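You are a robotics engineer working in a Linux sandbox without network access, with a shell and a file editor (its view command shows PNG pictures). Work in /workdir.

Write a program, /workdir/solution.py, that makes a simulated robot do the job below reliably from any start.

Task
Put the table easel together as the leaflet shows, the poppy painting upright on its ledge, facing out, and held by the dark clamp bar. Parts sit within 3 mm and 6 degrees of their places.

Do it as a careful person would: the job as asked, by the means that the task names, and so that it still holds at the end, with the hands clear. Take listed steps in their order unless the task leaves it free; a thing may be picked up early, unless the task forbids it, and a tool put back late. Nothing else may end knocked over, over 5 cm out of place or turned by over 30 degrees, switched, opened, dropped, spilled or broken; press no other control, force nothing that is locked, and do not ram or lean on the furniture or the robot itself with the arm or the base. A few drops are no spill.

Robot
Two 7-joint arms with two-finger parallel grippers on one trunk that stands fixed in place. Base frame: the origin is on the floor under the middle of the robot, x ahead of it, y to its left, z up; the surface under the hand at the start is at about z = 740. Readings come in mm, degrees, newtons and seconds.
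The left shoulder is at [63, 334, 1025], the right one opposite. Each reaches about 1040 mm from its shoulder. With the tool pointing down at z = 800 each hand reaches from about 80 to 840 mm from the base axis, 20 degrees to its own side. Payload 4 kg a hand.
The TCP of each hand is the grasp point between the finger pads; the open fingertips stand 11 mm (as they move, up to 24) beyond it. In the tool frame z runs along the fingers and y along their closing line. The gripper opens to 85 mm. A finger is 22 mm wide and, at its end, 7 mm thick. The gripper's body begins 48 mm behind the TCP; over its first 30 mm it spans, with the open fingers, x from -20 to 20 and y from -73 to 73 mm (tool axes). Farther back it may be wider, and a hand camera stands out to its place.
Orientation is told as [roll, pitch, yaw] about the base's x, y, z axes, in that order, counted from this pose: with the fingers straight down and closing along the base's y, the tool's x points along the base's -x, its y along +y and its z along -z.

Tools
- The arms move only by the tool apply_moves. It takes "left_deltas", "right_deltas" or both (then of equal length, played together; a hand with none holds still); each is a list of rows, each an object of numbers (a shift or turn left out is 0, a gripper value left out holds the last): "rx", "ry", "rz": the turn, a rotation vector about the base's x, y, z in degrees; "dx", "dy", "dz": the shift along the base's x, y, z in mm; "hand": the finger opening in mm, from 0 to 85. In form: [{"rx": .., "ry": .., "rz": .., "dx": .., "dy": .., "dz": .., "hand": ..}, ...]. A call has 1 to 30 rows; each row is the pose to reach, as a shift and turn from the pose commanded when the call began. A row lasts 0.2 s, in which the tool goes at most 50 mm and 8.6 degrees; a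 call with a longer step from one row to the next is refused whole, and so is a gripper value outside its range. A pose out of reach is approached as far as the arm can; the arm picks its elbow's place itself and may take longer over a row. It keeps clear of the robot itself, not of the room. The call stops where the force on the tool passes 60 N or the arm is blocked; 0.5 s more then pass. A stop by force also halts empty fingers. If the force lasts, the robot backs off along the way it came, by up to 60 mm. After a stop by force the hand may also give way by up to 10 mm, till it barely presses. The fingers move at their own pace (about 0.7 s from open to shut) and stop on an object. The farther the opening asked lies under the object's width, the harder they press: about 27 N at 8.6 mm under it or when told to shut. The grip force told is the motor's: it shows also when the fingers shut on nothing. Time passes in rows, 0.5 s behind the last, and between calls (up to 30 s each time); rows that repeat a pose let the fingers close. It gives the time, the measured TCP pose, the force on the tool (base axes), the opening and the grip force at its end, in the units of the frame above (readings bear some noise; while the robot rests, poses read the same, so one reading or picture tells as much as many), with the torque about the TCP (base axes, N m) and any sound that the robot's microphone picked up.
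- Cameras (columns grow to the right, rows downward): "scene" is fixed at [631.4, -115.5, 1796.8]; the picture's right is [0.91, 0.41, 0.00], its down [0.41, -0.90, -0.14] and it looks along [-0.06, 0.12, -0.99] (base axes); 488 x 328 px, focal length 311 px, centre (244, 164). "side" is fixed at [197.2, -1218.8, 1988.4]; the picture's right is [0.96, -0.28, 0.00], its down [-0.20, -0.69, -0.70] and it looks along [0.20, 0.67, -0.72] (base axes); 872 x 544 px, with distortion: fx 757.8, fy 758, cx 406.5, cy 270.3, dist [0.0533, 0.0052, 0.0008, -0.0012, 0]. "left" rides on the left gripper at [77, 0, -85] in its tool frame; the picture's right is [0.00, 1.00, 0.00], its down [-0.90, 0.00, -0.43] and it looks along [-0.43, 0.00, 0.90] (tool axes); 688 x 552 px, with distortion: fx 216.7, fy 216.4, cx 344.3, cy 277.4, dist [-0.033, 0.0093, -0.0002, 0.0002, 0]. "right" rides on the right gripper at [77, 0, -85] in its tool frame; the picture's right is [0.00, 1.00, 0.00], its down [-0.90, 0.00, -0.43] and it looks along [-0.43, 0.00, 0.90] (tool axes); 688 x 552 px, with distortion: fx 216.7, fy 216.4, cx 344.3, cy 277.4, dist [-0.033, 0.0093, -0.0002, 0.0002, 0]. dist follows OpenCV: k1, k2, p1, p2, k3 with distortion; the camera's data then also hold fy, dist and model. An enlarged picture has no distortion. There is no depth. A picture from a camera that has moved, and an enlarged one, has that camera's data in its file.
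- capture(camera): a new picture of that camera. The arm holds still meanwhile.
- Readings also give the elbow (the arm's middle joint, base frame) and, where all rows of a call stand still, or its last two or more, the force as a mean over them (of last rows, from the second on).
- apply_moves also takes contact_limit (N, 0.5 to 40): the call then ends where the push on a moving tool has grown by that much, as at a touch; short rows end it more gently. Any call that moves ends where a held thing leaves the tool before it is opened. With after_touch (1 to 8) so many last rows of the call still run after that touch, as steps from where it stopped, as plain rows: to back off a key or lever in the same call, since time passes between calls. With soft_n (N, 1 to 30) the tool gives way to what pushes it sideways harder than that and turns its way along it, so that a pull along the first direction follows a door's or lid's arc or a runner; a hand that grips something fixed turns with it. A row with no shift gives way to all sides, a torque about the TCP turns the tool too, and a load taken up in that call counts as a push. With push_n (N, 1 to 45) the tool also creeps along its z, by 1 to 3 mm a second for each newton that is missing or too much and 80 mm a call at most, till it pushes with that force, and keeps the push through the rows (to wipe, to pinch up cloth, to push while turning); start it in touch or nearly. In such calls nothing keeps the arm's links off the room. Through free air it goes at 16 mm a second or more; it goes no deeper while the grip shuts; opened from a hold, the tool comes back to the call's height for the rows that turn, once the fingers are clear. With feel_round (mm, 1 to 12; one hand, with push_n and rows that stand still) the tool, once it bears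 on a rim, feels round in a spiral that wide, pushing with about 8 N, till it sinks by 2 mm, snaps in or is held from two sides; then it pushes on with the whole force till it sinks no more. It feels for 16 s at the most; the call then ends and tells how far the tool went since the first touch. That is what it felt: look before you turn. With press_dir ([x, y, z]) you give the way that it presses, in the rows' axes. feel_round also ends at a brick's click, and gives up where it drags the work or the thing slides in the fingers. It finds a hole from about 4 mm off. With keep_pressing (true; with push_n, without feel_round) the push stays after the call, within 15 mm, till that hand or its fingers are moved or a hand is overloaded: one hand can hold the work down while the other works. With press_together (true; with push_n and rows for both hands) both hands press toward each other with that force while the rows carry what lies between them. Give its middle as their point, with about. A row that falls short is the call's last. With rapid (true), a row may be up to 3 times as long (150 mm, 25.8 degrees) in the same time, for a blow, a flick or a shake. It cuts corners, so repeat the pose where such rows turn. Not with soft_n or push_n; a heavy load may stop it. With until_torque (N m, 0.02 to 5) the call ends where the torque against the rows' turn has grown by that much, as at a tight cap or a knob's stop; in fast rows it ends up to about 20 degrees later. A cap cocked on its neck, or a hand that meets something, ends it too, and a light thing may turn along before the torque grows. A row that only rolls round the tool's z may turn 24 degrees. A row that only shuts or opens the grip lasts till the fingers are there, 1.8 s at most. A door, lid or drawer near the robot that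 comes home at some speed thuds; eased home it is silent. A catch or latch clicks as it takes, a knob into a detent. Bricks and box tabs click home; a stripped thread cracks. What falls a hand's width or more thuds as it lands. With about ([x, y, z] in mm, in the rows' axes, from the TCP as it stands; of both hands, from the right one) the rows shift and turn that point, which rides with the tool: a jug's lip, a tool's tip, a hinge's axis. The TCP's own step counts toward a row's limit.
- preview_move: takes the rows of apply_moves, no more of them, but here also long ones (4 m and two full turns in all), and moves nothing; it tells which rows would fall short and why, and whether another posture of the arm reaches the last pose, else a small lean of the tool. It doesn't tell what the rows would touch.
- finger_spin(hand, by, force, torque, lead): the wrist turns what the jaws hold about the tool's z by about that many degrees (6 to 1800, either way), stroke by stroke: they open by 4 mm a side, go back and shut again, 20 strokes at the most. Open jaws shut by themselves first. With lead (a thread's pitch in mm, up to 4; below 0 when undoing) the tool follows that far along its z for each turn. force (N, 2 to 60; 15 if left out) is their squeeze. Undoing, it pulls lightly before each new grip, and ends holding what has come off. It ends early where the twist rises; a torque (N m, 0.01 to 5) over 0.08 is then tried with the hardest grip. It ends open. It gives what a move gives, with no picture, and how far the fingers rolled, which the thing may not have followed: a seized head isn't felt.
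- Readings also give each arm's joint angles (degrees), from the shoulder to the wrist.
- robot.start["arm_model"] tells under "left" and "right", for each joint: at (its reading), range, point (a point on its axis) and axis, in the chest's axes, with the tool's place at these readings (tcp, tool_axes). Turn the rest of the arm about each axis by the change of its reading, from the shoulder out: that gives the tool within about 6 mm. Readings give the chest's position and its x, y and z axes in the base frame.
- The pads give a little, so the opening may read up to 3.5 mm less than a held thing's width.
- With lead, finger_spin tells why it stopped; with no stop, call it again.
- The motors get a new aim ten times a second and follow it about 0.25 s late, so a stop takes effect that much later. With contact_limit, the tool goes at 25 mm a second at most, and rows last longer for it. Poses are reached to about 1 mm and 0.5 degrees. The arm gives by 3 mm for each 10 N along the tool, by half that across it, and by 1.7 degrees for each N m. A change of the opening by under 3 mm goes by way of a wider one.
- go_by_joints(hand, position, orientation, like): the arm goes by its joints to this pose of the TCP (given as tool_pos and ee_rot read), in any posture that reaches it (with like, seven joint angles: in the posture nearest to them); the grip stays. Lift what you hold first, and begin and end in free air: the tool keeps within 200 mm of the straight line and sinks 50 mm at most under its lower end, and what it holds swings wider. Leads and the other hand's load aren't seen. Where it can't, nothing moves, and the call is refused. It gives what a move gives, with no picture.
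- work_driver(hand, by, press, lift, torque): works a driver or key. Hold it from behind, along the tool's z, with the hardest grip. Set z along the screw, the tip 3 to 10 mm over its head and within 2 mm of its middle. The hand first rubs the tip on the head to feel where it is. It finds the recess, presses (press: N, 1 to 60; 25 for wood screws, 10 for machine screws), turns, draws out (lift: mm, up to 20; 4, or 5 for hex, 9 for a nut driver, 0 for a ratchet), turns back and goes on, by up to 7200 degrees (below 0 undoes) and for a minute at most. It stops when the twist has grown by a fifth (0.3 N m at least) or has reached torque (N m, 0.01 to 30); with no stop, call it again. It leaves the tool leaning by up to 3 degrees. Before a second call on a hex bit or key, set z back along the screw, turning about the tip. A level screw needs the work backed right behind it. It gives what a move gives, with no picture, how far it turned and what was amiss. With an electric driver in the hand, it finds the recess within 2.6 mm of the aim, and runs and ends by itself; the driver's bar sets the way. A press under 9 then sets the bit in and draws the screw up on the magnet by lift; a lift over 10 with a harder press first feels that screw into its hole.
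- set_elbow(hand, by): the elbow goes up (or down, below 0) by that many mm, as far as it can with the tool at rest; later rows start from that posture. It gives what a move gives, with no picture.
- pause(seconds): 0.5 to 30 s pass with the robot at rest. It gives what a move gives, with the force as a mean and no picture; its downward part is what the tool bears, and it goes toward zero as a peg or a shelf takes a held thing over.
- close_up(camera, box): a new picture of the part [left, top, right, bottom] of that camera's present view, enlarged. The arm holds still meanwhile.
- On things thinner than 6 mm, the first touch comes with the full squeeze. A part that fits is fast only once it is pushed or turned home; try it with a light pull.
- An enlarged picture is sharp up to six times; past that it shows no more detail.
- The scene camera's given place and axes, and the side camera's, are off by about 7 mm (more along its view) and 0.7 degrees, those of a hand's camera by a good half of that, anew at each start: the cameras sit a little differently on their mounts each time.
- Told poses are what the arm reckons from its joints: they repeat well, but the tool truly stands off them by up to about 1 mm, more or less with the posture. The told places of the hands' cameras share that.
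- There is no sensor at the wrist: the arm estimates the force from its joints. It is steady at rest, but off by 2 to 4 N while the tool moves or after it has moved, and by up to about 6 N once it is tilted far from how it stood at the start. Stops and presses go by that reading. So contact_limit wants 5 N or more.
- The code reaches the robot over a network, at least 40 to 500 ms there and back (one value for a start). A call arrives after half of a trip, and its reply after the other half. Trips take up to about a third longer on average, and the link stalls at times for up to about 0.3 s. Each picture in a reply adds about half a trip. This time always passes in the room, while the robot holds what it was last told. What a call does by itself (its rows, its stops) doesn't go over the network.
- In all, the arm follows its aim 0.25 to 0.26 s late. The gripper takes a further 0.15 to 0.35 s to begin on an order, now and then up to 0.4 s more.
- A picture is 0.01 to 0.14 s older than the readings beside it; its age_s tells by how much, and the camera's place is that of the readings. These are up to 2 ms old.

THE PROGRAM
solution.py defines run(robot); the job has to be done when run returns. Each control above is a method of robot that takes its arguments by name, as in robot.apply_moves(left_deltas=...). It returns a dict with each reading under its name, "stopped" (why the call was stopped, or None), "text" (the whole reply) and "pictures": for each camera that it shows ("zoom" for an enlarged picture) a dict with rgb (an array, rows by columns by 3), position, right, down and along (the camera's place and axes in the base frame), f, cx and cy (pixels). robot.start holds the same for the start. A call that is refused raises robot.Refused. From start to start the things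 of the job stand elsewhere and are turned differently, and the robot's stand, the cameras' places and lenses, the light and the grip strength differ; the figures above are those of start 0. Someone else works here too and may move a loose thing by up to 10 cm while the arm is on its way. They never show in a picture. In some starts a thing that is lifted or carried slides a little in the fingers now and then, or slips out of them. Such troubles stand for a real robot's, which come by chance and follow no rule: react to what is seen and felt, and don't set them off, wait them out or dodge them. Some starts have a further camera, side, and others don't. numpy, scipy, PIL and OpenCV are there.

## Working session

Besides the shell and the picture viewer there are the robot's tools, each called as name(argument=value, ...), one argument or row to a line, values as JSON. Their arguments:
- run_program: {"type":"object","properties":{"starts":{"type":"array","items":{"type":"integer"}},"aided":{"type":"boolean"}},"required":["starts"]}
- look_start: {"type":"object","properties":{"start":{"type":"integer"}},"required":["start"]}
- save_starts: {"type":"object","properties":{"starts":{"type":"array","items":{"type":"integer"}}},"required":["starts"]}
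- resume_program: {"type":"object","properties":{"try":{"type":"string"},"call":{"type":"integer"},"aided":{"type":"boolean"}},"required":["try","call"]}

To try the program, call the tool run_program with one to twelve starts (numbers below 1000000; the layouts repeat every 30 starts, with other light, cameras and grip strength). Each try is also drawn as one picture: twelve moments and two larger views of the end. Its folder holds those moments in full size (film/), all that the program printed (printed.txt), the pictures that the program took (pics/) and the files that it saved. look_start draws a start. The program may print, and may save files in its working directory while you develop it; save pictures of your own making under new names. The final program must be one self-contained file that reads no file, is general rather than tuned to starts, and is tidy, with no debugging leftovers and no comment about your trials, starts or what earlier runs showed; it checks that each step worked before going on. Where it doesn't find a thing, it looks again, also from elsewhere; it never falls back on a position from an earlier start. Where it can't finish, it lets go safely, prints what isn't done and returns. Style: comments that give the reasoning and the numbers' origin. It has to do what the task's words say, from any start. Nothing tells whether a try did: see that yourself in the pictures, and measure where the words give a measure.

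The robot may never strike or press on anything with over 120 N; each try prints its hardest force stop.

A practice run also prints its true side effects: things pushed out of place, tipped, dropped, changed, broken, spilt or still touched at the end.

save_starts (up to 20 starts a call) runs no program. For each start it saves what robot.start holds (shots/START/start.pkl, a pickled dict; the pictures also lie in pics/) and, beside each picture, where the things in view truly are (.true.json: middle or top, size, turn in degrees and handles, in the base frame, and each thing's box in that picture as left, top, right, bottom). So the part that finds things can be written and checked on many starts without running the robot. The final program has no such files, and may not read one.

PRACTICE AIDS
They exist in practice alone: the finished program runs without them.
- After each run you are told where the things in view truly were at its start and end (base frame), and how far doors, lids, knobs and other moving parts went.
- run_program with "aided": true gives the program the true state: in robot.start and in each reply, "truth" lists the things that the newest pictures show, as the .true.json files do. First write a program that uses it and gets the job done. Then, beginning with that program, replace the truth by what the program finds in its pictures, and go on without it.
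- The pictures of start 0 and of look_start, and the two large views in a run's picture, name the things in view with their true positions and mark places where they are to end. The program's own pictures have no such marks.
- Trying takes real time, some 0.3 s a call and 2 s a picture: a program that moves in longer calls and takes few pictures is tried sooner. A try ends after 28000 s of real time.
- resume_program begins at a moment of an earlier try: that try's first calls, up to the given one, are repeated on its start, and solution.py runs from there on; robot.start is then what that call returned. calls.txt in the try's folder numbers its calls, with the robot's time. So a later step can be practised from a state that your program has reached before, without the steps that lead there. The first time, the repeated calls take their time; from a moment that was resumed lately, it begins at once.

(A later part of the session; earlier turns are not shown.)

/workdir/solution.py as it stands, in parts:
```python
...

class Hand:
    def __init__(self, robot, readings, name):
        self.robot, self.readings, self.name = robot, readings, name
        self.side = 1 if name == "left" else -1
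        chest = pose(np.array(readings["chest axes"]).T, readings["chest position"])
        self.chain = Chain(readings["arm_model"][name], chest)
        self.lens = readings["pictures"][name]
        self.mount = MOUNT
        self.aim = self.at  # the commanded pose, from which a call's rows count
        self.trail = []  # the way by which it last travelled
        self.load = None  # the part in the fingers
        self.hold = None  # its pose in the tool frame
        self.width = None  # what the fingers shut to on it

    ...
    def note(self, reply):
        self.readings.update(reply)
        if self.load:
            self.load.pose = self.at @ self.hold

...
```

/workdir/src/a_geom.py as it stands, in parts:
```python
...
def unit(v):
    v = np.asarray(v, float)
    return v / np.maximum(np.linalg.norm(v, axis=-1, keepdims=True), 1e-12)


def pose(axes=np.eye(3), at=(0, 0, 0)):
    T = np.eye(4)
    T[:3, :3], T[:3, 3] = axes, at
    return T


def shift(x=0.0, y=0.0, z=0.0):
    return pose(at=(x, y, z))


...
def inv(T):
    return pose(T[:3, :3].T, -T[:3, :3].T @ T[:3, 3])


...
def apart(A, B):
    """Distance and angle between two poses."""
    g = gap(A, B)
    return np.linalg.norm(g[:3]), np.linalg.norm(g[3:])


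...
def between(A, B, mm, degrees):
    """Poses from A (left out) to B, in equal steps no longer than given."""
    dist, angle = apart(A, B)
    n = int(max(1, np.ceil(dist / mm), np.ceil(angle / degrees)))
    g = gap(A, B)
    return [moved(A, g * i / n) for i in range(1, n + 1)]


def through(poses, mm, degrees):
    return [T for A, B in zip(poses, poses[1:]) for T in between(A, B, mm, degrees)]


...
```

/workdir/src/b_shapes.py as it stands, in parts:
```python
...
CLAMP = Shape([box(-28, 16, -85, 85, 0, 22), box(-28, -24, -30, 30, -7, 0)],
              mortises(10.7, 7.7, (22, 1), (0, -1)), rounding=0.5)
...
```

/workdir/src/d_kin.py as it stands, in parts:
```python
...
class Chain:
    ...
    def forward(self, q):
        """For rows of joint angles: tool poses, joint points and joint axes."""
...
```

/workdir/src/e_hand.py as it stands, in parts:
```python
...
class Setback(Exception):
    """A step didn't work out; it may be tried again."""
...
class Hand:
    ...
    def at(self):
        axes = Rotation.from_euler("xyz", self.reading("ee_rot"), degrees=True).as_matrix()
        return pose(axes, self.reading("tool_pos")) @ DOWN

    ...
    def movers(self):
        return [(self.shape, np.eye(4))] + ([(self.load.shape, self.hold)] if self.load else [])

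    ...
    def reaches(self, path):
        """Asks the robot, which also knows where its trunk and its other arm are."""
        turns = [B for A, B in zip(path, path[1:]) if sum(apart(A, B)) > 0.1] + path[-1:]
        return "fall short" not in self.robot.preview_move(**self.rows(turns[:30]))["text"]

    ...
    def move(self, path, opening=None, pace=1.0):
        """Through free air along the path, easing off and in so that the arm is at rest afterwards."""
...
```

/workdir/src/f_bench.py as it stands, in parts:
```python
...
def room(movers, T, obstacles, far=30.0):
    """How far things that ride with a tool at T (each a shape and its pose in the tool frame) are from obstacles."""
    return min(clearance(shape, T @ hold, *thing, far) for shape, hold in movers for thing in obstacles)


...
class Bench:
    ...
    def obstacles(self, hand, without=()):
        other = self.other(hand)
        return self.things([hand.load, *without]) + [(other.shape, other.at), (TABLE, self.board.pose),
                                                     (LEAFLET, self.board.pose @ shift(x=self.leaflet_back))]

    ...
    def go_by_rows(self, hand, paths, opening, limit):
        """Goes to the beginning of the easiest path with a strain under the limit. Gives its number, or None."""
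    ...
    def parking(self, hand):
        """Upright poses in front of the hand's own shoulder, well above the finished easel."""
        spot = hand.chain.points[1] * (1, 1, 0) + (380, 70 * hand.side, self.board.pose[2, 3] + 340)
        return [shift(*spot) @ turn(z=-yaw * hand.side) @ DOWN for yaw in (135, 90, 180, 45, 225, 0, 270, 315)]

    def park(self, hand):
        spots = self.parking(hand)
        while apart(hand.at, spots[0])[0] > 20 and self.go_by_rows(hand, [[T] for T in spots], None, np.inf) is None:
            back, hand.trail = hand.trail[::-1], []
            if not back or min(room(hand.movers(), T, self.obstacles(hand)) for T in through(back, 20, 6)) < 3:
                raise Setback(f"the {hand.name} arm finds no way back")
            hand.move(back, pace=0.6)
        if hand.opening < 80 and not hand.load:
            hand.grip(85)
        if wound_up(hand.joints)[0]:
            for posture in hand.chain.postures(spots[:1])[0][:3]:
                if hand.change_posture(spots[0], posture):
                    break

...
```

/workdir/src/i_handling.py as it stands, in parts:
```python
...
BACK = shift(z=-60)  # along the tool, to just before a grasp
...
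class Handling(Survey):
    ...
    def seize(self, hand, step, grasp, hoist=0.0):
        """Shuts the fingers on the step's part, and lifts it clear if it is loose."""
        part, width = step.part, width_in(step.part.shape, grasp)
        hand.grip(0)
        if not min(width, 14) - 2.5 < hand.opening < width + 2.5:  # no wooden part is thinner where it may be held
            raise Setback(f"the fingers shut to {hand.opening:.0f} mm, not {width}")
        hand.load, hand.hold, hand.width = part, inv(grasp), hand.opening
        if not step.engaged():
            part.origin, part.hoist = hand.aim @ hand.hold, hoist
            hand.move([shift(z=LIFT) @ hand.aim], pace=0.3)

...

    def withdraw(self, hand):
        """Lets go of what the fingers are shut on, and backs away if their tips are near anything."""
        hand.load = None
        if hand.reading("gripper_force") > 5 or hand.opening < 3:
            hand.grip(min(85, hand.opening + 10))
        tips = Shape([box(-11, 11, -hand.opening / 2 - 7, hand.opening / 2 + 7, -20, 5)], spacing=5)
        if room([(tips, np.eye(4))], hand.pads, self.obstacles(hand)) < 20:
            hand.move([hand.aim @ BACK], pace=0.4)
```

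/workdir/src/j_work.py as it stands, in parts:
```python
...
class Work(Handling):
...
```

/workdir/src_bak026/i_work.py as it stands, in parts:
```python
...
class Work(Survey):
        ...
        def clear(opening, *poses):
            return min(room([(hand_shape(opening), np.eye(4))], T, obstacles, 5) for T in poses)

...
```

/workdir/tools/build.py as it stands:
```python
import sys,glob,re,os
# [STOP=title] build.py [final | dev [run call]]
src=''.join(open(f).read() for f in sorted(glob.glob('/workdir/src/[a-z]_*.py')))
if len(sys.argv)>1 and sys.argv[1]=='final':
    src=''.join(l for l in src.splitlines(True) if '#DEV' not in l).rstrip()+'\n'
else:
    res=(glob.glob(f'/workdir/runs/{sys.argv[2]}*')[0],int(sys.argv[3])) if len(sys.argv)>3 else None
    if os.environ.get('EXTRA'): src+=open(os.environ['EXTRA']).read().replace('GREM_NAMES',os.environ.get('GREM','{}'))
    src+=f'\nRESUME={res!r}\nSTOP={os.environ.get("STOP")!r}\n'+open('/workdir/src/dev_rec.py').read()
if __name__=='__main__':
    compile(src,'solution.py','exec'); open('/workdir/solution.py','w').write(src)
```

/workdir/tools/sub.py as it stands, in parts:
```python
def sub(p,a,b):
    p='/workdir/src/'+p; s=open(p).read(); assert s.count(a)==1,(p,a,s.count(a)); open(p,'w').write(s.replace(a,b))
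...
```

```bash
cd /workdir && cp -r src src_bak064 && grep -n "def park" -A16 src/*.py | sed -n 18,40p; grep -n "def withdraw" -A10 src/*.py; cat > /tmp/edit.py <<'EOF'
exec(open('tools/sub.py').read())
import glob
def f(key): return [p for p in glob.glob('src/[a-z]_*.py') if key in open(p).read()][0]
sub(f('def park('), '''    def park(self, hand):
        spots = self.parking(hand)
        while apart(hand.at, spots[0])[0] > 20 and self.go_by_rows(hand, [[T] for T in spots], None, np.inf) is None:
            back, hand.trail = hand.trail[::-1], []
            if not back or min(room(hand.movers(), T, self.obstacles(hand)) for T in through(back, 20, 6)) < 3:
                raise Setback(f"the {hand.name} arm finds no way back")
            hand.move(back, pace=0.6)
''', '''    def unstick(self, hand):
        """Goes back the way it came, or else up by the shoulder alone: there no wrist joint's limit can hinder it."""
        back, hand.trail = hand.trail[::-1], []
        now, *higher = hand.chain.forward(hand.joints - np.outer((0, 6, 12), np.eye(7)[1]))[0]
        up = [T @ inv(now) @ hand.at for T in higher if now[2, 3] < T[2, 3] < self.board.pose[2, 3] + 460]
        for way in filter(None, (back, up)):
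            rooms = [room(hand.movers(), T, self.obstacles(hand)) for T in through([hand.at] * 2 + way, 10, 3)]
            if min(rooms) > min(3, rooms[0] - 1):
                return hand.move(way, pace=0.6)
        raise Setback(f"the {hand.name} arm finds no way back")

    def park(self, hand):
        spots = self.parking(hand)
        while apart(hand.at, spots[0])[0] > 20 and self.go_by_rows(hand, [[T] for T in spots], None, np.inf) is None:
            self.unstick(hand)
''')
sub(f('def withdraw('), '''        """Lets go of what the fingers are shut on, and backs away if their tips are near anything."""''',
 '''        """Lets go of what the fingers are shut on. If their tips are near anything, backs away as far as it can."""''')
sub(f('def withdraw('), '''            hand.move([hand.aim @ BACK], pace=0.4)
''', '''            goals = between(hand.aim, hand.aim @ BACK, 25, 1)[::-1]
            for goal in at_most(1, (T for T in goals if hand.reaches([T]))):
                hand.move([goal], pace=0.4)
''')
EOF
python3 /tmp/edit.py; cat tools/sub.py; diff -r src src_bak064 | head -60
```

```text
src/f_bench.py-165-                    break
src/f_bench.py-166-
src/f_bench.py-167-    def face(self, hand, target, directions, distance, rolls=(180, 90, -90, 0), spread=10):
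src/f_bench.py-168-        """Brings the camera to that distance from the target, in one of the directions (azimuth, elevation).
src/f_bench.py-169-
src/i_handling.py:280:    def withdraw(self, hand):
src/i_handling.py-281-        """Lets go of what the fingers are shut on, and backs away if their tips are near anything."""
src/i_handling.py-282-        hand.load = None
src/i_handling.py-283-        if hand.reading("gripper_force") > 5 or hand.opening < 3:
src/i_handling.py-284-            hand.grip(min(85, hand.opening + 10))
src/i_handling.py-285-        tips = Shape([box(-11, 11, -hand.opening / 2 - 7, hand.opening / 2 + 7, -20, 5)], spacing=5)
src/i_handling.py-286-        if room([(tips, np.eye(4))], hand.pads, self.obstacles(hand)) < 20:
src/i_handling.py-287-            hand.move([hand.aim @ BACK], pace=0.4)
src/i_handling.py-288-
src/i_handling.py-289-
def sub(p,a,b):
    p='/workdir/src/'+p; s=open(p).read(); assert s.count(a)==1,(p,a,s.count(a)); open(p,'w').write(s.replace(a,b))
def span(p,a,z,b):
    s=open('/workdir/src/'+p).read(); i=s.index(a); sub(p,s[i:s.index(z,i)],b)Traceback (most recent call last):
  File "/tmp/edit.py", line 4, in <module>
    sub(f('def park('), '''    def park(self, hand):
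    ~~~^^^^^^^^^^^^^^^^^^^^^^^^^^^^^^^^^^^^^^^^^^^^^
            spots = self.parking(hand)
            ^^^^^^^^^^^^^^^^^^^^^^^^^^
    ...<19 lines>...
                self.unstick(hand)
                ^^^^^^^^^^^^^^^^^^
    ''')
    ^^^^
  File "<string>", line 2, in sub
FileNotFoundError: [Errno 2] No such file or directory: '/workdir/src/src/f_bench.py'
```

```bash
cd /workdir && grep -n "CHECKPOINT" runs/065_start256/dev.txt; cat tools/pics.py; ls runs/064_start500003/pics | grep png | tail -50 | tr '\n' ' '
```

```text
127:CHECKPOINT 53 cpu 82
159:CHECKPOINT 84 cpu 86
195:CHECKPOINT 119 cpu 92
240:CHECKPOINT 159 cpu 96
284:CHECKPOINT 198 cpu 99
329:CHECKPOINT 233 cpu 112
360:CHECKPOINT 255 cpu 126
405:CHECKPOINT 276 cpu 155
458:CHECKPOINT 315 cpu 169
503:CHECKPOINT 349 cpu 176
545:CHECKPOINT 382 cpu 183
# pics.py RUN from to [cols]: montage of the zoom pictures
import sys,glob,cv2,numpy as np
a,b=int(sys.argv[2]),int(sys.argv[3]); cols=int(sys.argv[4]) if len(sys.argv)>4 else 6
fs=[f for f in sorted(glob.glob(f'/workdir/runs/{sys.argv[1]}/pics/*_zoom.png')) if a<=int(f.split('/')[-1].split('_')[0])<=b]
W=1380//cols; ims=[]
for f in fs:
    im=cv2.resize(cv2.imread(f),(W,int(W*.8)),interpolation=cv2.INTER_AREA); cv2.putText(im,f.split('/')[-1].split('_')[0],(3,16),0,.55,(0,255,255),2); ims.append(im)
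while len(ims)%cols: ims.append(ims[0]*0)
cv2.imwrite(f'/workdir/v/p_{sys.argv[1]}.png',np.vstack([np.hstack(ims[i:i+cols]) for i in range(0,len(ims),cols)]))
340_zoom.png 343_zoom.png 346_zoom.png 347_zoom.png 354_zoom.png 368_zoom.png 371_zoom.png 378_zoom.png 391_zoom.png 394_zoom.png 401_zoom.png 409_zoom.png 412_zoom.png 419_zoom.png 427_zoom.png 430_zoom.png 437_zoom.png 450_zoom.png 453_zoom.png 460_zoom.png 474_zoom.png 477_zoom.png 485_zoom.png 496_zoom.png 497_zoom.png 498_zoom.png 501_zoom.png 502_zoom.png 503_zoom.png 510_zoom.png 511_zoom.png 512_zoom.png 515_zoom.png 516_zoom.png 522_zoom.png 532_zoom.png 533_zoom.png 534_zoom.png 536_zoom.png 537_zoom.png 538_zoom.png 543_zoom.png 544_zoom.png 545_zoom.png 548_zoom.png 549_zoom.png 554_zoom.png 557_zoom.png 563_zoom.png 566_zoom.png 
```

```bash
cd /workdir && sed -i "s#if key in open(p).read()\]\[0\]#if key in open(p).read()][0][4:]#" /tmp/edit.py && python3 /tmp/edit.py; diff -r src src_bak064 | head -60
cat > /tmp/extra.py <<'EOF'

_pi0 = Work.put_in
_first = [True]
def _pi(w, step):
    if _first:
        _first.clear()
        for h in w.hands: h.aim = h.at
        h = w.hands[1]
        y = unit(h.at[:3, 1] * (1, 1, 0))
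        w.clamp.pose = pose(np.c_[np.cross(Z, y), Z, y], (449, 335, 833)) @ shift(*-CLAMP.middle)
        w.clamp.asides = 1
        w.withdraw(h)
        raise Setback('emulated')
    return _pi0(w, step)
Work.put_in = _pi
_us = Bench.unstick
def _us2(w, hand):
    print('UNSTICK'); return _us(w, hand)
Bench.unstick = _us2
EOF
EXTRA=/tmp/extra.py python3 tools/build.py dev 065_start256 349; OMP_NUM_THREADS=1 python3 tools/pics.py 064_start500003 368 485 6
```

```text
diff -r src/f_bench.py src_bak064/f_bench.py
153,163d152
<     def unstick(self, hand):
<         """Goes back the way it came, or else up by the shoulder alone: there no wrist joint's limit can hinder it."""
<         back, hand.trail = hand.trail[::-1], []
<         now, *higher = hand.chain.forward(hand.joints - np.outer((0, 6, 12), np.eye(7)[1]))[0]
<         up = [T @ inv(now) @ hand.at for T in higher if now[2, 3] < T[2, 3] < self.board.pose[2, 3] + 460]
<         for way in filter(None, (back, up)):
<             rooms = [room(hand.movers(), T, self.obstacles(hand)) for T in through([hand.at] * 2 + way, 10, 3)]
<             if min(rooms) > min(3, rooms[0] - 1):
<                 return hand.move(way, pace=0.6)
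<         raise Setback(f"the {hand.name} arm finds no way back")
< 
167c156,159
<             self.unstick(hand)
---
>             back, hand.trail = hand.trail[::-1], []
>             if not back or min(room(hand.movers(), T, self.obstacles(hand)) for T in through(back, 20, 6)) < 3:
>                 raise Setback(f"the {hand.name} arm finds no way back")
>             hand.move(back, pace=0.6)
diff -r src/i_handling.py src_bak064/i_handling.py
281c281
<         """Lets go of what the fingers are shut on. If their tips are near anything, backs away as far as it can."""
---
>         """Lets go of what the fingers are shut on, and backs away if their tips are near anything."""
287,289c287
<             goals = between(hand.aim, hand.aim @ BACK, 25, 1)[::-1]
<             for goal in at_most(1, (T for T in goals if hand.reaches([T]))):
<                 hand.move([goal], pace=0.4)
---
>             hand.move([hand.aim @ BACK], pace=0.4)
```

resume_program(
  try="064_start256",
  call=378,
  aided=true,
)

```text
start 256: the program ran to its end; ended at 900 s after 66 calls; force stops 0; side effects: none; picture: runs/067_start256/film.png
truly, at the start (base frame, mm): easel post middle [320.0, 319.0, 763.0], turned 81.0 degrees; easel peg middle [315.0, 116.0, 755.0], turned -164.0 degrees; easel post middle [320.0, -189.0, 763.0], turned 98.0 degrees; easel peg middle [315.0, 14.0, 755.0], turned -164.0 degrees; easel ledge middle [392.0, 320.0, 770.0], turned -90.0 degrees; poppy painting middle [465.0, -175.0, 808.0], turned -90.0 degrees; dark clamp bar middle [560.0, 355.0, 760.0], turned 166.0 degrees; easel top rail middle [512.0, -183.0, 755.0], turned -98.0 degrees; easel base middle [425.0, 65.0, 767.0], turned -90.0 degrees; table easel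 drawing board middle [420.0, 65.0, 751.0], turned -90.0 degrees; table easel leaflet middle [743.0, 73.0, 873.0], turned -89.0 degrees
truly, at the end (base frame, mm): easel post middle [424.0, 125.0, 881.0], turned 90.0 degrees; easel peg middle [425.0, 133.0, 813.0], turned 165.0 degrees; easel post middle [423.0, 5.0, 881.0], turned 90.0 degrees; easel ledge middle [408.0, 65.0, 834.0], turned -90.0 degrees; poppy painting middle [397.0, 65.0, 893.0], turned -90.0 degrees; dark clamp bar middle [449.0, 335.0, 833.0], turned -176.0 degrees; easel top rail middle [421.0, 66.0, 999.0], turned -90.0 degrees
The top rail: emulated.
Not seen in place at the end: clamp bar.
cpu 21 real 147
```

View /workdir/v/p_064_start500003.png

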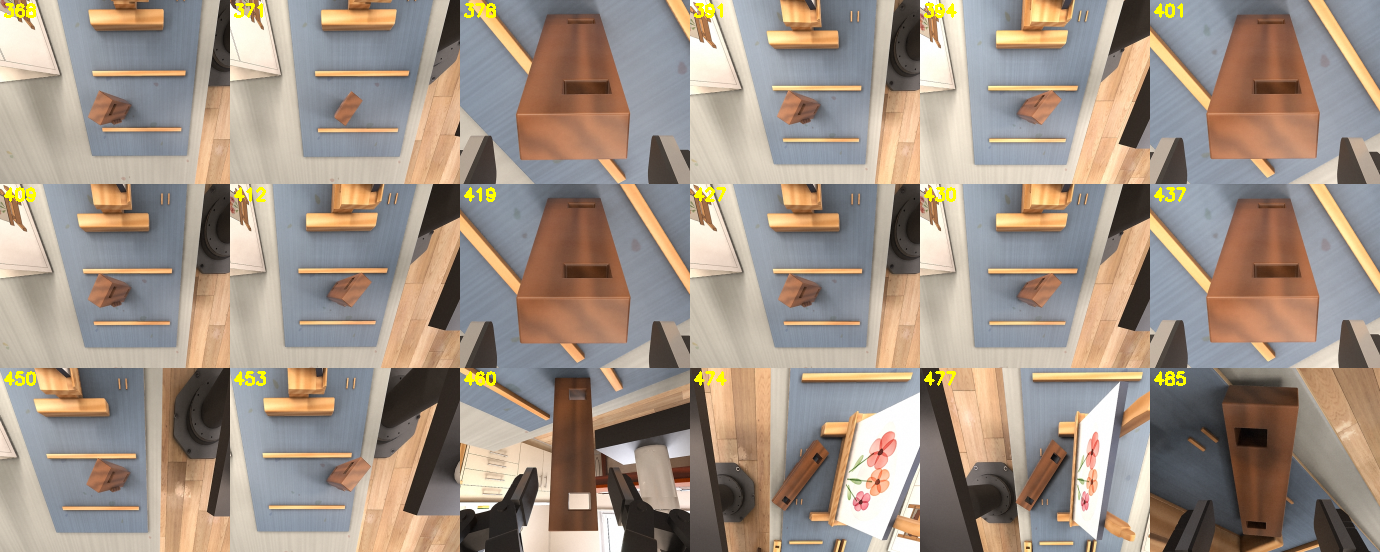

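```bash
cd /workdir && head -14 runs/067_start256/dev.txt | cut -c1-230; python3 - <<'EOF'
exec(open('tools/sub.py').read())
sub('i_handling.py', '''        if not min(width, 14) - 2.5 < hand.opening < width + 2.5:  # no wooden part is thinner where it may be held
''', '''        # No wooden part is thinner than 14 mm where it may be held; a wide one that is held askew reads wider.
        if not min(width, 14) - 2.5 < hand.opening < width + max(2.5, width / 10):
''')
EOF
EXTRA=/tmp/extra.py python3 tools/build.py dev 065_start256 315
```

```text
   #351 t=789.3 l apply [504.8, 343.2, 889.1] [0.3, -45.0, -173.5] F [3.5, -2.1, 1.1] o 38.3 0.0 J [-2, 61, 2, 49, -4, 113, -1] 
The top rail: emulated.
   PREVIEW left hand would fall short: row 1 (row 1: joint 6 at its end (1 is at the shoulder); short by 41.0 mm and 0.0 degrees; no clear posture reaches the last pose from here; it does with the tool turned by
   PREVIEW left hand would fall short: row 1 (row 1: joint 6 at its end (1 is at the shoulder); short by 21.0 mm and 0.0 degrees; no clear posture reaches the last pose from here; it does with the tool turned by
   #355 t=791.9 l apply [518.9, 344.5, 904.2] [-0.1, -44.5, -173.3] F [3.7, -0.7, 0.8] o 38.3 0.1 J [-3, 62, 0, 44, -2, 117, -3] 
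UNSTICK
   #356 t=795.2 l apply [534.1, 345.9, 1002.6] [0.3, -31.8, -173.5] F [3.2, -0.9, 0.5] o 38.3 0.0 J [-3, 50, 0, 44, -2, 116, -3] 
   #358 t=799.1 l apply [439.4, 405.2, 1088.2] [0.0, 0.6, -134.9] F [2.4, 0.4, 1.2] o 38.3 0.0 J [-3, 9, 9, 87, -1, 81, -32] 
   #359 t=801.2 l apply [439.5, 405.2, 1088.2] [0.0, 0.6, -134.9] F [2.7, 0.5, 1.2] o 85.1 0.0 J [-3, 9, 9, 87, -1, 81, -32] 
   #361 t=804.7 r apply [428.8, -106.7, 1055.0] [0.1, -0.1, 90.0] F [-0.1, -0.5, 0.0] o 85.1 0.2 J [3, 21, -40, 83, 13, 80, -134] 
   #364 t=807.8 r apply [539.2, -106.3, 1062.6] [0.1, -0.1, 90.0] F [0.2, 0.4, -0.2] o 85.1 0.1 J [7, 35, -36, 60, 19, 89, -128] 
board [419.22  64.87 748.07] 0.96 704
review base [424.16  64.45 766.51] [ 0.51  0.38 -0.52] (0.93, 212) err [-0.84  0.45 -0.49]
review top rail [ 511.54 -183.22  755.36] [ -0.01   0.17 172.53] (0.93, 440) err [-0.46 -0.22  0.36]
```

resume_program(
  try="064_start256",
  call=378,
  aided=true,
)

```text
start 256: the program ran to its end; ended at 1300 s after 265 calls; force stops 0; side effects: none; picture: runs/068_start256/film.png
truly, at the start (base frame, mm): easel post middle [320.0, 319.0, 763.0], turned 81.0 degrees; easel peg middle [315.0, 116.0, 755.0], turned -164.0 degrees; easel post middle [320.0, -189.0, 763.0], turned 98.0 degrees; easel peg middle [315.0, 14.0, 755.0], turned -164.0 degrees; easel ledge middle [392.0, 320.0, 770.0], turned -90.0 degrees; poppy painting middle [465.0, -175.0, 808.0], turned -90.0 degrees; dark clamp bar middle [560.0, 355.0, 760.0], turned 166.0 degrees; easel top rail middle [512.0, -183.0, 755.0], turned -98.0 degrees; easel base middle [425.0, 65.0, 767.0], turned -90.0 degrees; table easel drawing board middle [420.0, 65.0, 751.0], turned -90.0 degrees; table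 easel leaflet middle [743.0, 73.0, 873.0], turned -89.0 degrees
truly, at the end (base frame, mm): easel post middle [424.0, 124.0, 881.0], turned 90.0 degrees; easel peg middle [425.0, 134.0, 813.0], turned 166.0 degrees; easel post middle [423.0, 4.0, 881.0], turned 90.0 degrees; easel ledge middle [408.0, 65.0, 833.0], turned -90.0 degrees; poppy painting middle [398.0, 65.0, 893.0], turned -90.0 degrees; dark clamp bar middle [416.0, 64.0, 960.0], turned -90.0 degrees; easel top rail middle [422.0, 64.0, 999.0], turned 90.0 degrees
en.
The clamp bar: it lies the other way up.
The clamp bar: it lies the other way up.
The clamp bar: it lies the other way up.
The clamp bar: it lies the other way up.
The clamp bar: it lies the other way up.
The clamp bar: it lies the other way up.
The clamp bar: it lies the other way up.
The clamp bar: it had to be set down otherwise first.
The clamp bar: the left arm fell short.
The clamp bar: it had to be set down otherwise first.
The easel is together and has been checked.
cpu 105 real 530
```

```bash
cd /workdir && grep -v "^   #" runs/068_start256/dev.txt | grep -i "clamp\|UNSTICK\|PREVIEW\|CHECK\|tab\|way" | cut -c1-200 | head -70; OMP_NUM_THREADS=1 python3 tools/pics.py 068_start256 0 9999 8; ls runs/068_start256/pics | grep zoom.png | tr '\n' ' '
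```

```text
The clamp bar: emulated.
   PREVIEW left hand would fall short: row 1 (row 1: joint 6 at its end (1 is at the shoulder); short by 41.0 mm and 0.0 degrees; no clear posture reaches the last pose from here; it does with the too
   PREVIEW left hand would fall short: row 1 (row 1: joint 6 at its end (1 is at the shoulder); short by 21.0 mm and 0.0 degrees; no clear posture reaches the last pose from here; it does with the too
UNSTICK
review clamp bar [447.69 341.03 833.38] [89.97  5.86  5.92] (0.82, 360) err [-1.31  6.03  0.38]
CHECKPOINT 332 cpu 5
pick clamp bar [447.57 341.05 832.98] [90.04  6.32  6.12] (0.69, 238) err [-1.43  6.05 -0.02]
The clamp bar: it had to be set down otherwise first.
review clamp bar [536.91 155.67 757.96] [   0.61    0.32 -172.12] (0.71, 550) err [-0.09 -0.33 -4.04]
CHECKPOINT 357 cpu 20
grasp clamp bar 5 10 4
pick clamp bar [537.01 156.3  756.26] [   0.35   -0.26 -172.19] (0.6, 286) err [ 0.01  0.3  -5.74]
The clamp bar: it no longer lies where it was seen.
   cand clamp bar [536.71 156.04 760.36] 0.95 550 -2.3
   cand clamp bar [536.01 155.3  763.05] 0.6 565 -0.9
   cand clamp bar [535.45 171.7  767.02] 0.54 559 -3.1
   cand clamp bar [538.97 140.13 756.04] 0.53 506 -7.1
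found clamp bar [536.71 156.04 760.36] [ 0.12 -0.04  7.89] (0.95, 550) err [-0.29  0.04 -1.64]
CHECKPOINT 366 cpu 32
grasp clamp bar 2 4 2
pick clamp bar [536.84 155.77 757.25] [0.44 0.1  7.88] (0.94, 268) err [-0.16 -0.23 -4.75]
tab 0.16298945 0.32742205
The clamp bar: it lies the other way up.
review clamp bar [536.64 155.87 763.31] [-179.39  -12.22   -0.91] (0.96, 613) err [-0.36 -0.13  1.31]
CHECKPOINT 375 cpu 34
pick clamp bar [537.14 155.75 763.31] [179.52  12.3    0.49] (1.0, 234) err [ 0.14 -0.25  1.31]
tab 0.7550284 0.074434906
The clamp bar: it lies the other way up.
review clamp bar [536.75 155.65 755.99] [-0.05 -0.52  7.85] (0.99, 548) err [-0.25 -0.35 -6.01]
CHECKPOINT 389 cpu 42
grasp clamp bar 4 8 6
pick clamp bar [536.74 156.08 755.87] [-0.25 -0.31  7.78] (0.94, 268) err [-0.26  0.08 -6.13]
tab 0.6013638 0.18043338
The clamp bar: it lies the other way up.
review clamp bar [536.6  155.8  763.12] [179.52  12.25   1.24] (0.96, 613) err [-0.4  -0.2   1.12]
CHECKPOINT 398 cpu 45
pick clamp bar [537.05 155.89 763.15] [179.54  12.31   0.74] (0.99, 234) err [ 0.05 -0.11  1.15]
tab 0.71903425 0.090572186
The clamp bar: it lies the other way up.
review clamp bar [536.73 155.65 756.09] [-0.02 -0.53  7.84] (0.99, 548) err [-0.27 -0.35 -5.91]
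CHECKPOINT 412 cpu 54
grasp clamp bar 4 8 6
pick clamp bar [537.08 156.3  756.03] [-0.24 -0.31  7.77] (0.95, 268) err [ 0.08  0.3  -5.97]
tab 0.70651615 0.21981145
The clamp bar: it lies the other way up.
review clamp bar [536.64 155.75 763.12] [179.52  12.26   1.1 ] (0.95, 613) err [-0.36 -0.25  1.12]
CHECKPOINT 421 cpu 57
pick clamp bar [536.95 155.8  763.13] [179.51  12.31   0.5 ] (0.99, 234) err [-0.05 -0.2   1.13]
tab 0.8529494 0.08249328
The clamp bar: it lies the other way up.
review clamp bar [536.5  155.74 756.  ] [-0.04 -0.43  7.83] (1.0, 548) err [-0.5  -0.26 -6.  ]
CHECKPOINT 435 cpu 66
grasp clamp bar 2 4 2
pick clamp bar [536.9  155.72 756.12] [ 0.28 -0.27  7.85] (0.94, 268) err [-0.1  -0.28 -5.88]
tab 0.15968513 0.30860966
The clamp bar: it lies the other way up.
review clamp bar [536.78 156.34 763.09] [-179.38  -12.24   -0.88] (0.97, 607) err [-0.22  0.34  1.09]
CHECKPOINT 444 cpu 68
pick clamp bar [537.08 155.26 762.61] [-179.45  -12.26   -0.65] (1.0, 274) err [ 0.08 -0.74  0.61]
tab 0.56512684 0.27404302
The clamp bar: it had to be set down otherwise first.
The clamp bar: the left arm fell short.
review clamp bar [538.13 160.33 834.14] [   8.86 -123.05 -122.76] (0.99, 391) err [ 0.13 -0.67  1.14]
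CHECKPOINT 470 cpu 77
pick clamp bar [538.17 161.32 832.98] [   9.32 -122.81 -122.57] (1.0, 238) err [ 0.17  0.32 -0.02]
The clamp bar: it had to be set down otherwise first.
review clamp bar [541.12 125.33 760.02] [-0.13  4.48  8.21] (0.99, 554) err [0.12 0.33 1.02]
CHECKPOINT 495 cpu 83
grasp clamp bar 5 10 2
pick clamp bar [541.73 125.48 759.44] [-0.61  4.99  8.19] (0.98, 268) err [0.73 0.48 0.44]
439_zoom.png 442_zoom.png 449_zoom.png 465_zoom.png 468_zoom.png 472_zoom.png 475_zoom.png 478_zoom.png 481_zoom.png 484_zoom.png 487_zoom.png 494_zoom.png 499_zoom.png 502_zoom.png 505_zoom.png 508_zoom.png 511_zoom.png 518_zoom.png 523_zoom.png 526_zoom.png 529_zoom.png 532_zoom.png 535_zoom.png 541_zoom.png 546_zoom.png 549_zoom.png 553_zoom.png 556_zoom.png 559_zoom.png 565_zoom.png 583_zoom.png 586_zoom.png 592_zoom.png 608_zoom.png 612_zoom.png 615_zoom.png 624_zoom.png 625_zoom.png 626_zoom.png 628_zoom.png 629_zoom.png 630_zoom.png 638_zoom.png 639_zoom.png 640_zoom.png 644_zoom.png 645_zoom.png 652_zoom.png 662_zoom.png 663_zoom.png 664_zoom.png 666_zoom.png 667_zoom.png 668_zoom.png 672_zoom.png 673_zoom.png 674_zoom.png 678_zoom.png 679_zoom.png 684_zoom.png 688_zoom.png 694_zoom.png 697_zoom.png 
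```

View /workdir/v/p_068_start256.png

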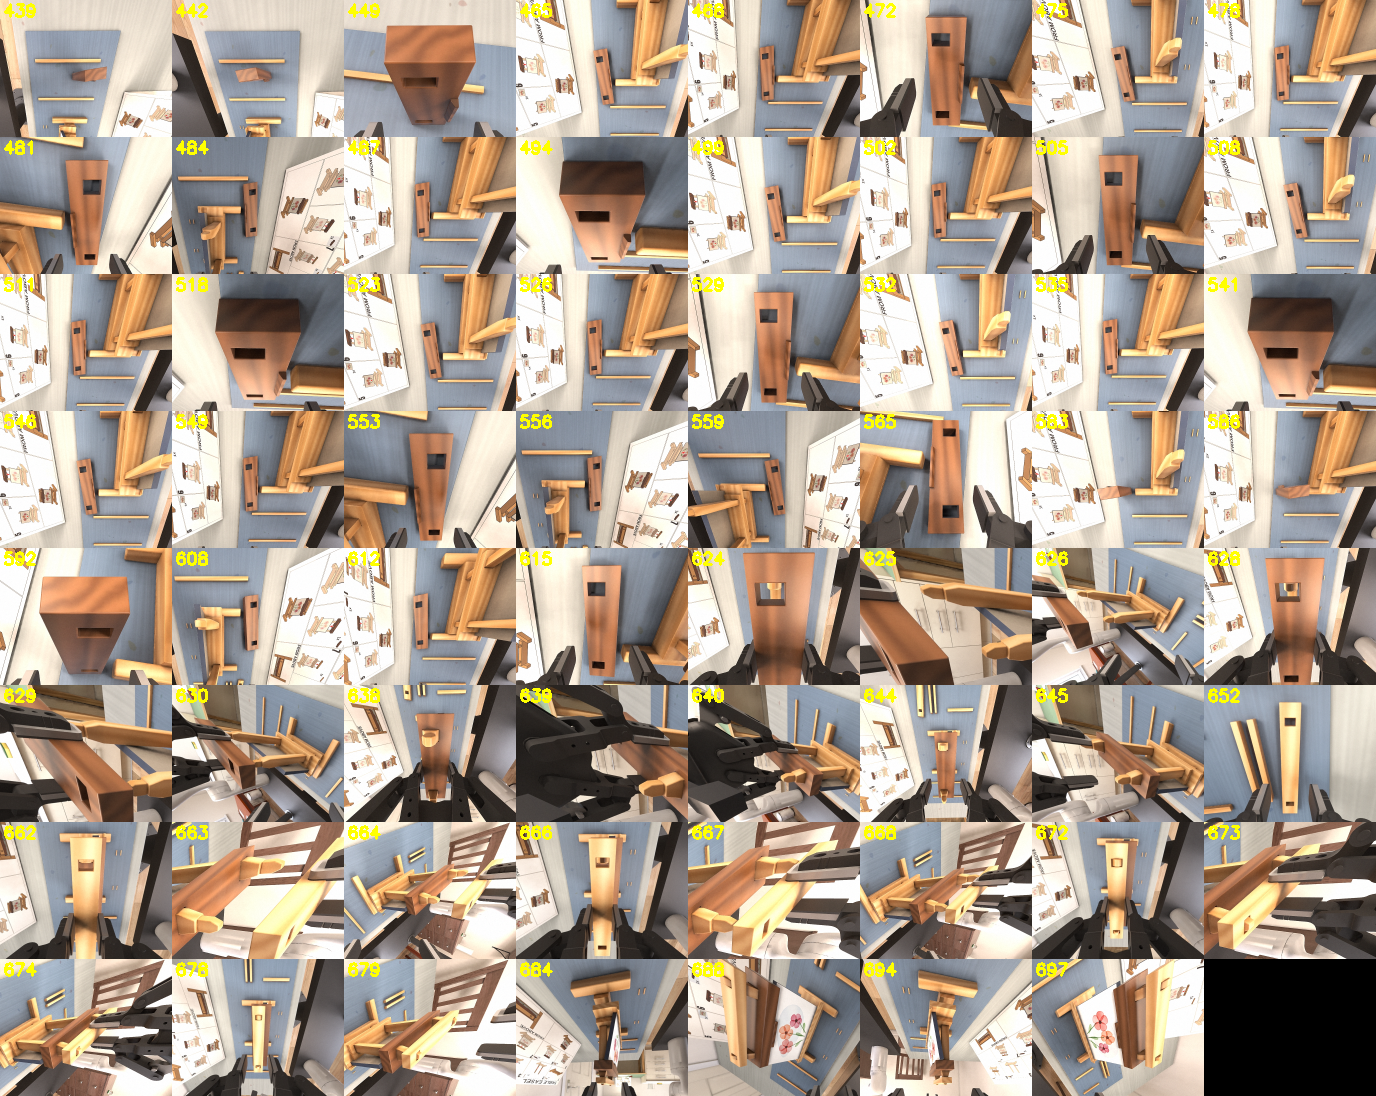

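```bash
cd /workdir && grep -n -B9 -A6 "left arm fell short" runs/068_start256/dev.txt | cut -c1-330; grep -n -A14 "^def true_way_up" src/i_handling.py
```

```text
163-   #454 t=1068.3 l apply [538.6, 142.9, 819.7] [0.7, 44.9, -81.7] F [0.3, 1.0, -1.7] o 43.9 40.9 J [51, 67, 32, 57, 4, 88, -128] 
164-   #456 t=1075.5 l apply [540.2, 143.1, 924.6] [-41.0, -20.1, 166.4] F [0.6, -0.2, 0.9] o 43.9 41.3 J [40, 57, 6, 52, 26, 102, -16] 
165-   #457 t=1079.8 l apply [540.9, 143.6, 890.1] [-0.1, -45.0, 98.8] F [-1.0, 0.9, 0.1] o 43.9 40.7 J [35, 60, -6, 53, 34, 102, 37] 
166-   #458 t=1082.5 l apply [541.0, 143.7, 847.6] [-0.1, -45.2, 98.8] F [-1.3, -0.9, 4.1] o 43.9 41.5 J [35, 63, -6, 54, 33, 98, 35] {'contact_limit': 10}
167-   #459 t=1084.6 l apply [541.0, 143.9, 847.7] [-0.1, -45.1, 98.8] F [-0.1, 0.1, 0.5] o 54.4 0.1 J [35, 63, -6, 54, 33, 98, 35] 
168-   #461 t=1087.1 l apply [547.4, 101.6, 887.5] [-0.1, -45.1, 98.8] F [0.1, -0.1, 1.6] o 54.4 0.2 J [38, 66, -5, 40, 33, 109, 39] 
169-The clamp bar: it had to be set down otherwise first.
170-   #463 t=1089.5 l apply [551.9, 66.7, 923.7] [-0.2, -45.0, 98.7] F [-0.1, 0.8, -0.4] o 54.4 0.1 J [48, 71, 34, 24, 3, 117, 54]  left hand out of reach, approached as far as the arm can: row 5 (row 5: joint 6 at its end (1 is at the shoulder); short by 5.0 mm and 0.0 degrees)
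171-   #464 t=1090.5 l apply [550.5, 73.8, 916.6] [-0.1, -45.1, 98.7] F [-0.5, 0.5, 0.1] o 54.4 0.0 J [49, 70, 33, 28, 3, 114, 54] 
172:The clamp bar: the left arm fell short.
173-   #466 t=1094.5 l apply [456.3, 232.5, 1054.2] [-0.2, 0.1, 90.1] F [1.2, 1.8, 1.3] o 54.4 0.0 J [37, 14, 31, 89, -7, 77, 84] 
174-   #469 t=1097.7 l apply [622.3, 233.0, 1054.8] [-0.2, 0.1, 90.1] F [1.2, 2.6, 1.4] o 54.4 0.1 J [22, 38, 30, 52, -18, 92, 90] 
175-board [418.71  65.23 748.07] 0.92 523
176-review base [423.53  64.34 767.54] [-0.98  0.37 -0.51] (0.96, 336) err [-1.47  0.34  0.54]
177-review clamp bar [538.13 160.33 834.14] [   8.86 -123.05 -122.76] (0.99, 391) err [ 0.13 -0.67  1.14]
178-review top rail [ 511.37 -183.34  755.48] [ -0.36   0.34 172.5 ] (0.0, 0) err [-0.63 -0.34  0.48]
36:def true_way_up(view, T):
37-    """The pose of a clamp bar that seems to lie flat at T: but for its tab, it is alike both ways up.
38-
39-    Along the grain its colour changes by under 7 % in 2 mm; the two ends of a tab on top make steps of 20 %.
40-    """
41-    tab_up, tab_down = sorted([T, T @ shift(z=22) @ turn(x=180)], key=lambda P: P[2, 2])
42-    y, x = np.meshgrid(np.arange(-50, 51), np.arange(-26.5, -24, 0.5))
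43-    rgb = view.colours(view.project(apply(tab_down, np.dstack([x, y, np.full(y.shape, 22)])))[0]).mean(0)
44-    steps = np.linalg.norm(rgb[2:] - rgb[:-2], axis=1) / (rgb[1:-1].mean(1) + 60)
45-    log('tab', steps[:30].max(), steps[-30:].max())  #DEV
46-    return tab_up if min(steps[:30].max(), steps[-30:].max()) > 0.1 else tab_down
47-
48-
49-class Handling(Survey):
50-    def nearer_hand(self, step):
```

```bash
cd /workdir && python3 - <<'EOF'
exec(open('tools/sub.py').read())
import glob
def f(key): return [p for p in glob.glob('src/[a-z]_*.py') if key in open(p).read()][0][4:]
sub('i_handling.py', '''    return tab_up if min(steps[:30].max(), steps[-30:].max()) > 0.1 else tab_down
''', '''    ends = sum(int(stretch.max() > 0.1) for stretch in (steps[:30], steps[-30:]))
    return (tab_down, T, tab_up)[ends]  # a single step may be a finger's edge, or all that shows from a low angle
''')
sub('i_handling.py', '''        if room([(tips, np.eye(4))], hand.pads, self.obstacles(hand)) < 20:
''', '''        if not hand.backed_away and room([(tips, np.eye(4))], hand.pads, self.obstacles(hand)) < 20:
''')
sub('i_handling.py', '''                hand.move([goal], pace=0.4)
''', '''                hand.move([goal], pace=0.4)
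            hand.backed_away = True
''')
h=f('class Hand:')
sub(h, '''        self.trail = []  # the way by which it last travelled
''', '''        self.trail = []  # the way by which it last travelled
        self.backed_away = False  # whether its last move was one away from a part
''')
sub(h, '''        self.readings.update(reply)
''', '''        self.readings.update(reply)
        self.backed_away = False
''')
EOF
python3 tools/build.py final && python3 tools/lint.py; awk 'length>120' solution.py; diff solution.py final_062.py; cp solution.py final_069.py
```

```text
undefined set()
unused attrs set()
683d682
<         self.backed_away = False  # whether its last move was one away from a part
718d716
<         self.backed_away = False
975,985d972
<     def unstick(self, hand):
<         """Goes back the way it came, or else up by the shoulder alone: there no wrist joint's limit can hinder it."""
<         back, hand.trail = hand.trail[::-1], []
<         now, *higher = hand.chain.forward(hand.joints - np.outer((0, 6, 12), np.eye(7)[1]))[0]
<         up = [T @ inv(now) @ hand.at for T in higher if now[2, 3] < T[2, 3] < self.board.pose[2, 3] + 460]
<         for way in filter(None, (back, up)):
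<             rooms = [room(hand.movers(), T, self.obstacles(hand)) for T in through([hand.at] * 2 + way, 10, 3)]
<             if min(rooms) > min(3, rooms[0] - 1):
<                 return hand.move(way, pace=0.6)
<         raise Setback(f"the {hand.name} arm finds no way back")
< 
989c976,979
<             self.unstick(hand)
---
>             back, hand.trail = hand.trail[::-1], []
>             if not back or min(room(hand.movers(), T, self.obstacles(hand)) for T in through(back, 20, 6)) < 3:
>                 raise Setback(f"the {hand.name} arm finds no way back")
>             hand.move(back, pace=0.6)
1556,1557c1546
<     ends = sum(int(stretch.max() > 0.1) for stretch in (steps[:30], steps[-30:]))
<     return (tab_down, T, tab_up)[ends]  # a single step may be a finger's edge, or all that shows from a low angle
---
>     return tab_up if min(steps[:30].max(), steps[-30:].max()) > 0.1 else tab_down
1609,1610c1598
<         # No wooden part is thinner than 14 mm where it may be held; a wide one that is held askew reads wider.
<         if not min(width, 14) - 2.5 < hand.opening < width + max(2.5, width / 10):
---
>         if not min(width, 14) - 2.5 < hand.opening < width + 2.5:  # no wooden part is thinner where it may be held
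1788c1776
<         """Lets go of what the fingers are shut on. If their tips are near anything, backs away as far as it can."""
---
>         """Lets go of what the fingers are shut on, and backs away if their tips are near anything."""
1793,1797c1781,1782
<         if not hand.backed_away and room([(tips, np.eye(4))], hand.pads, self.obstacles(hand)) < 20:
<             goals = between(hand.aim, hand.aim @ BACK, 25, 1)[::-1]
<             for goal in at_most(1, (T for T in goals if hand.reaches([T]))):
<                 hand.move([goal], pace=0.4)
<             hand.backed_away = True
---
>         if room([(tips, np.eye(4))], hand.pads, self.obstacles(hand)) < 20:
>             hand.move([hand.aim @ BACK], pace=0.4)
```

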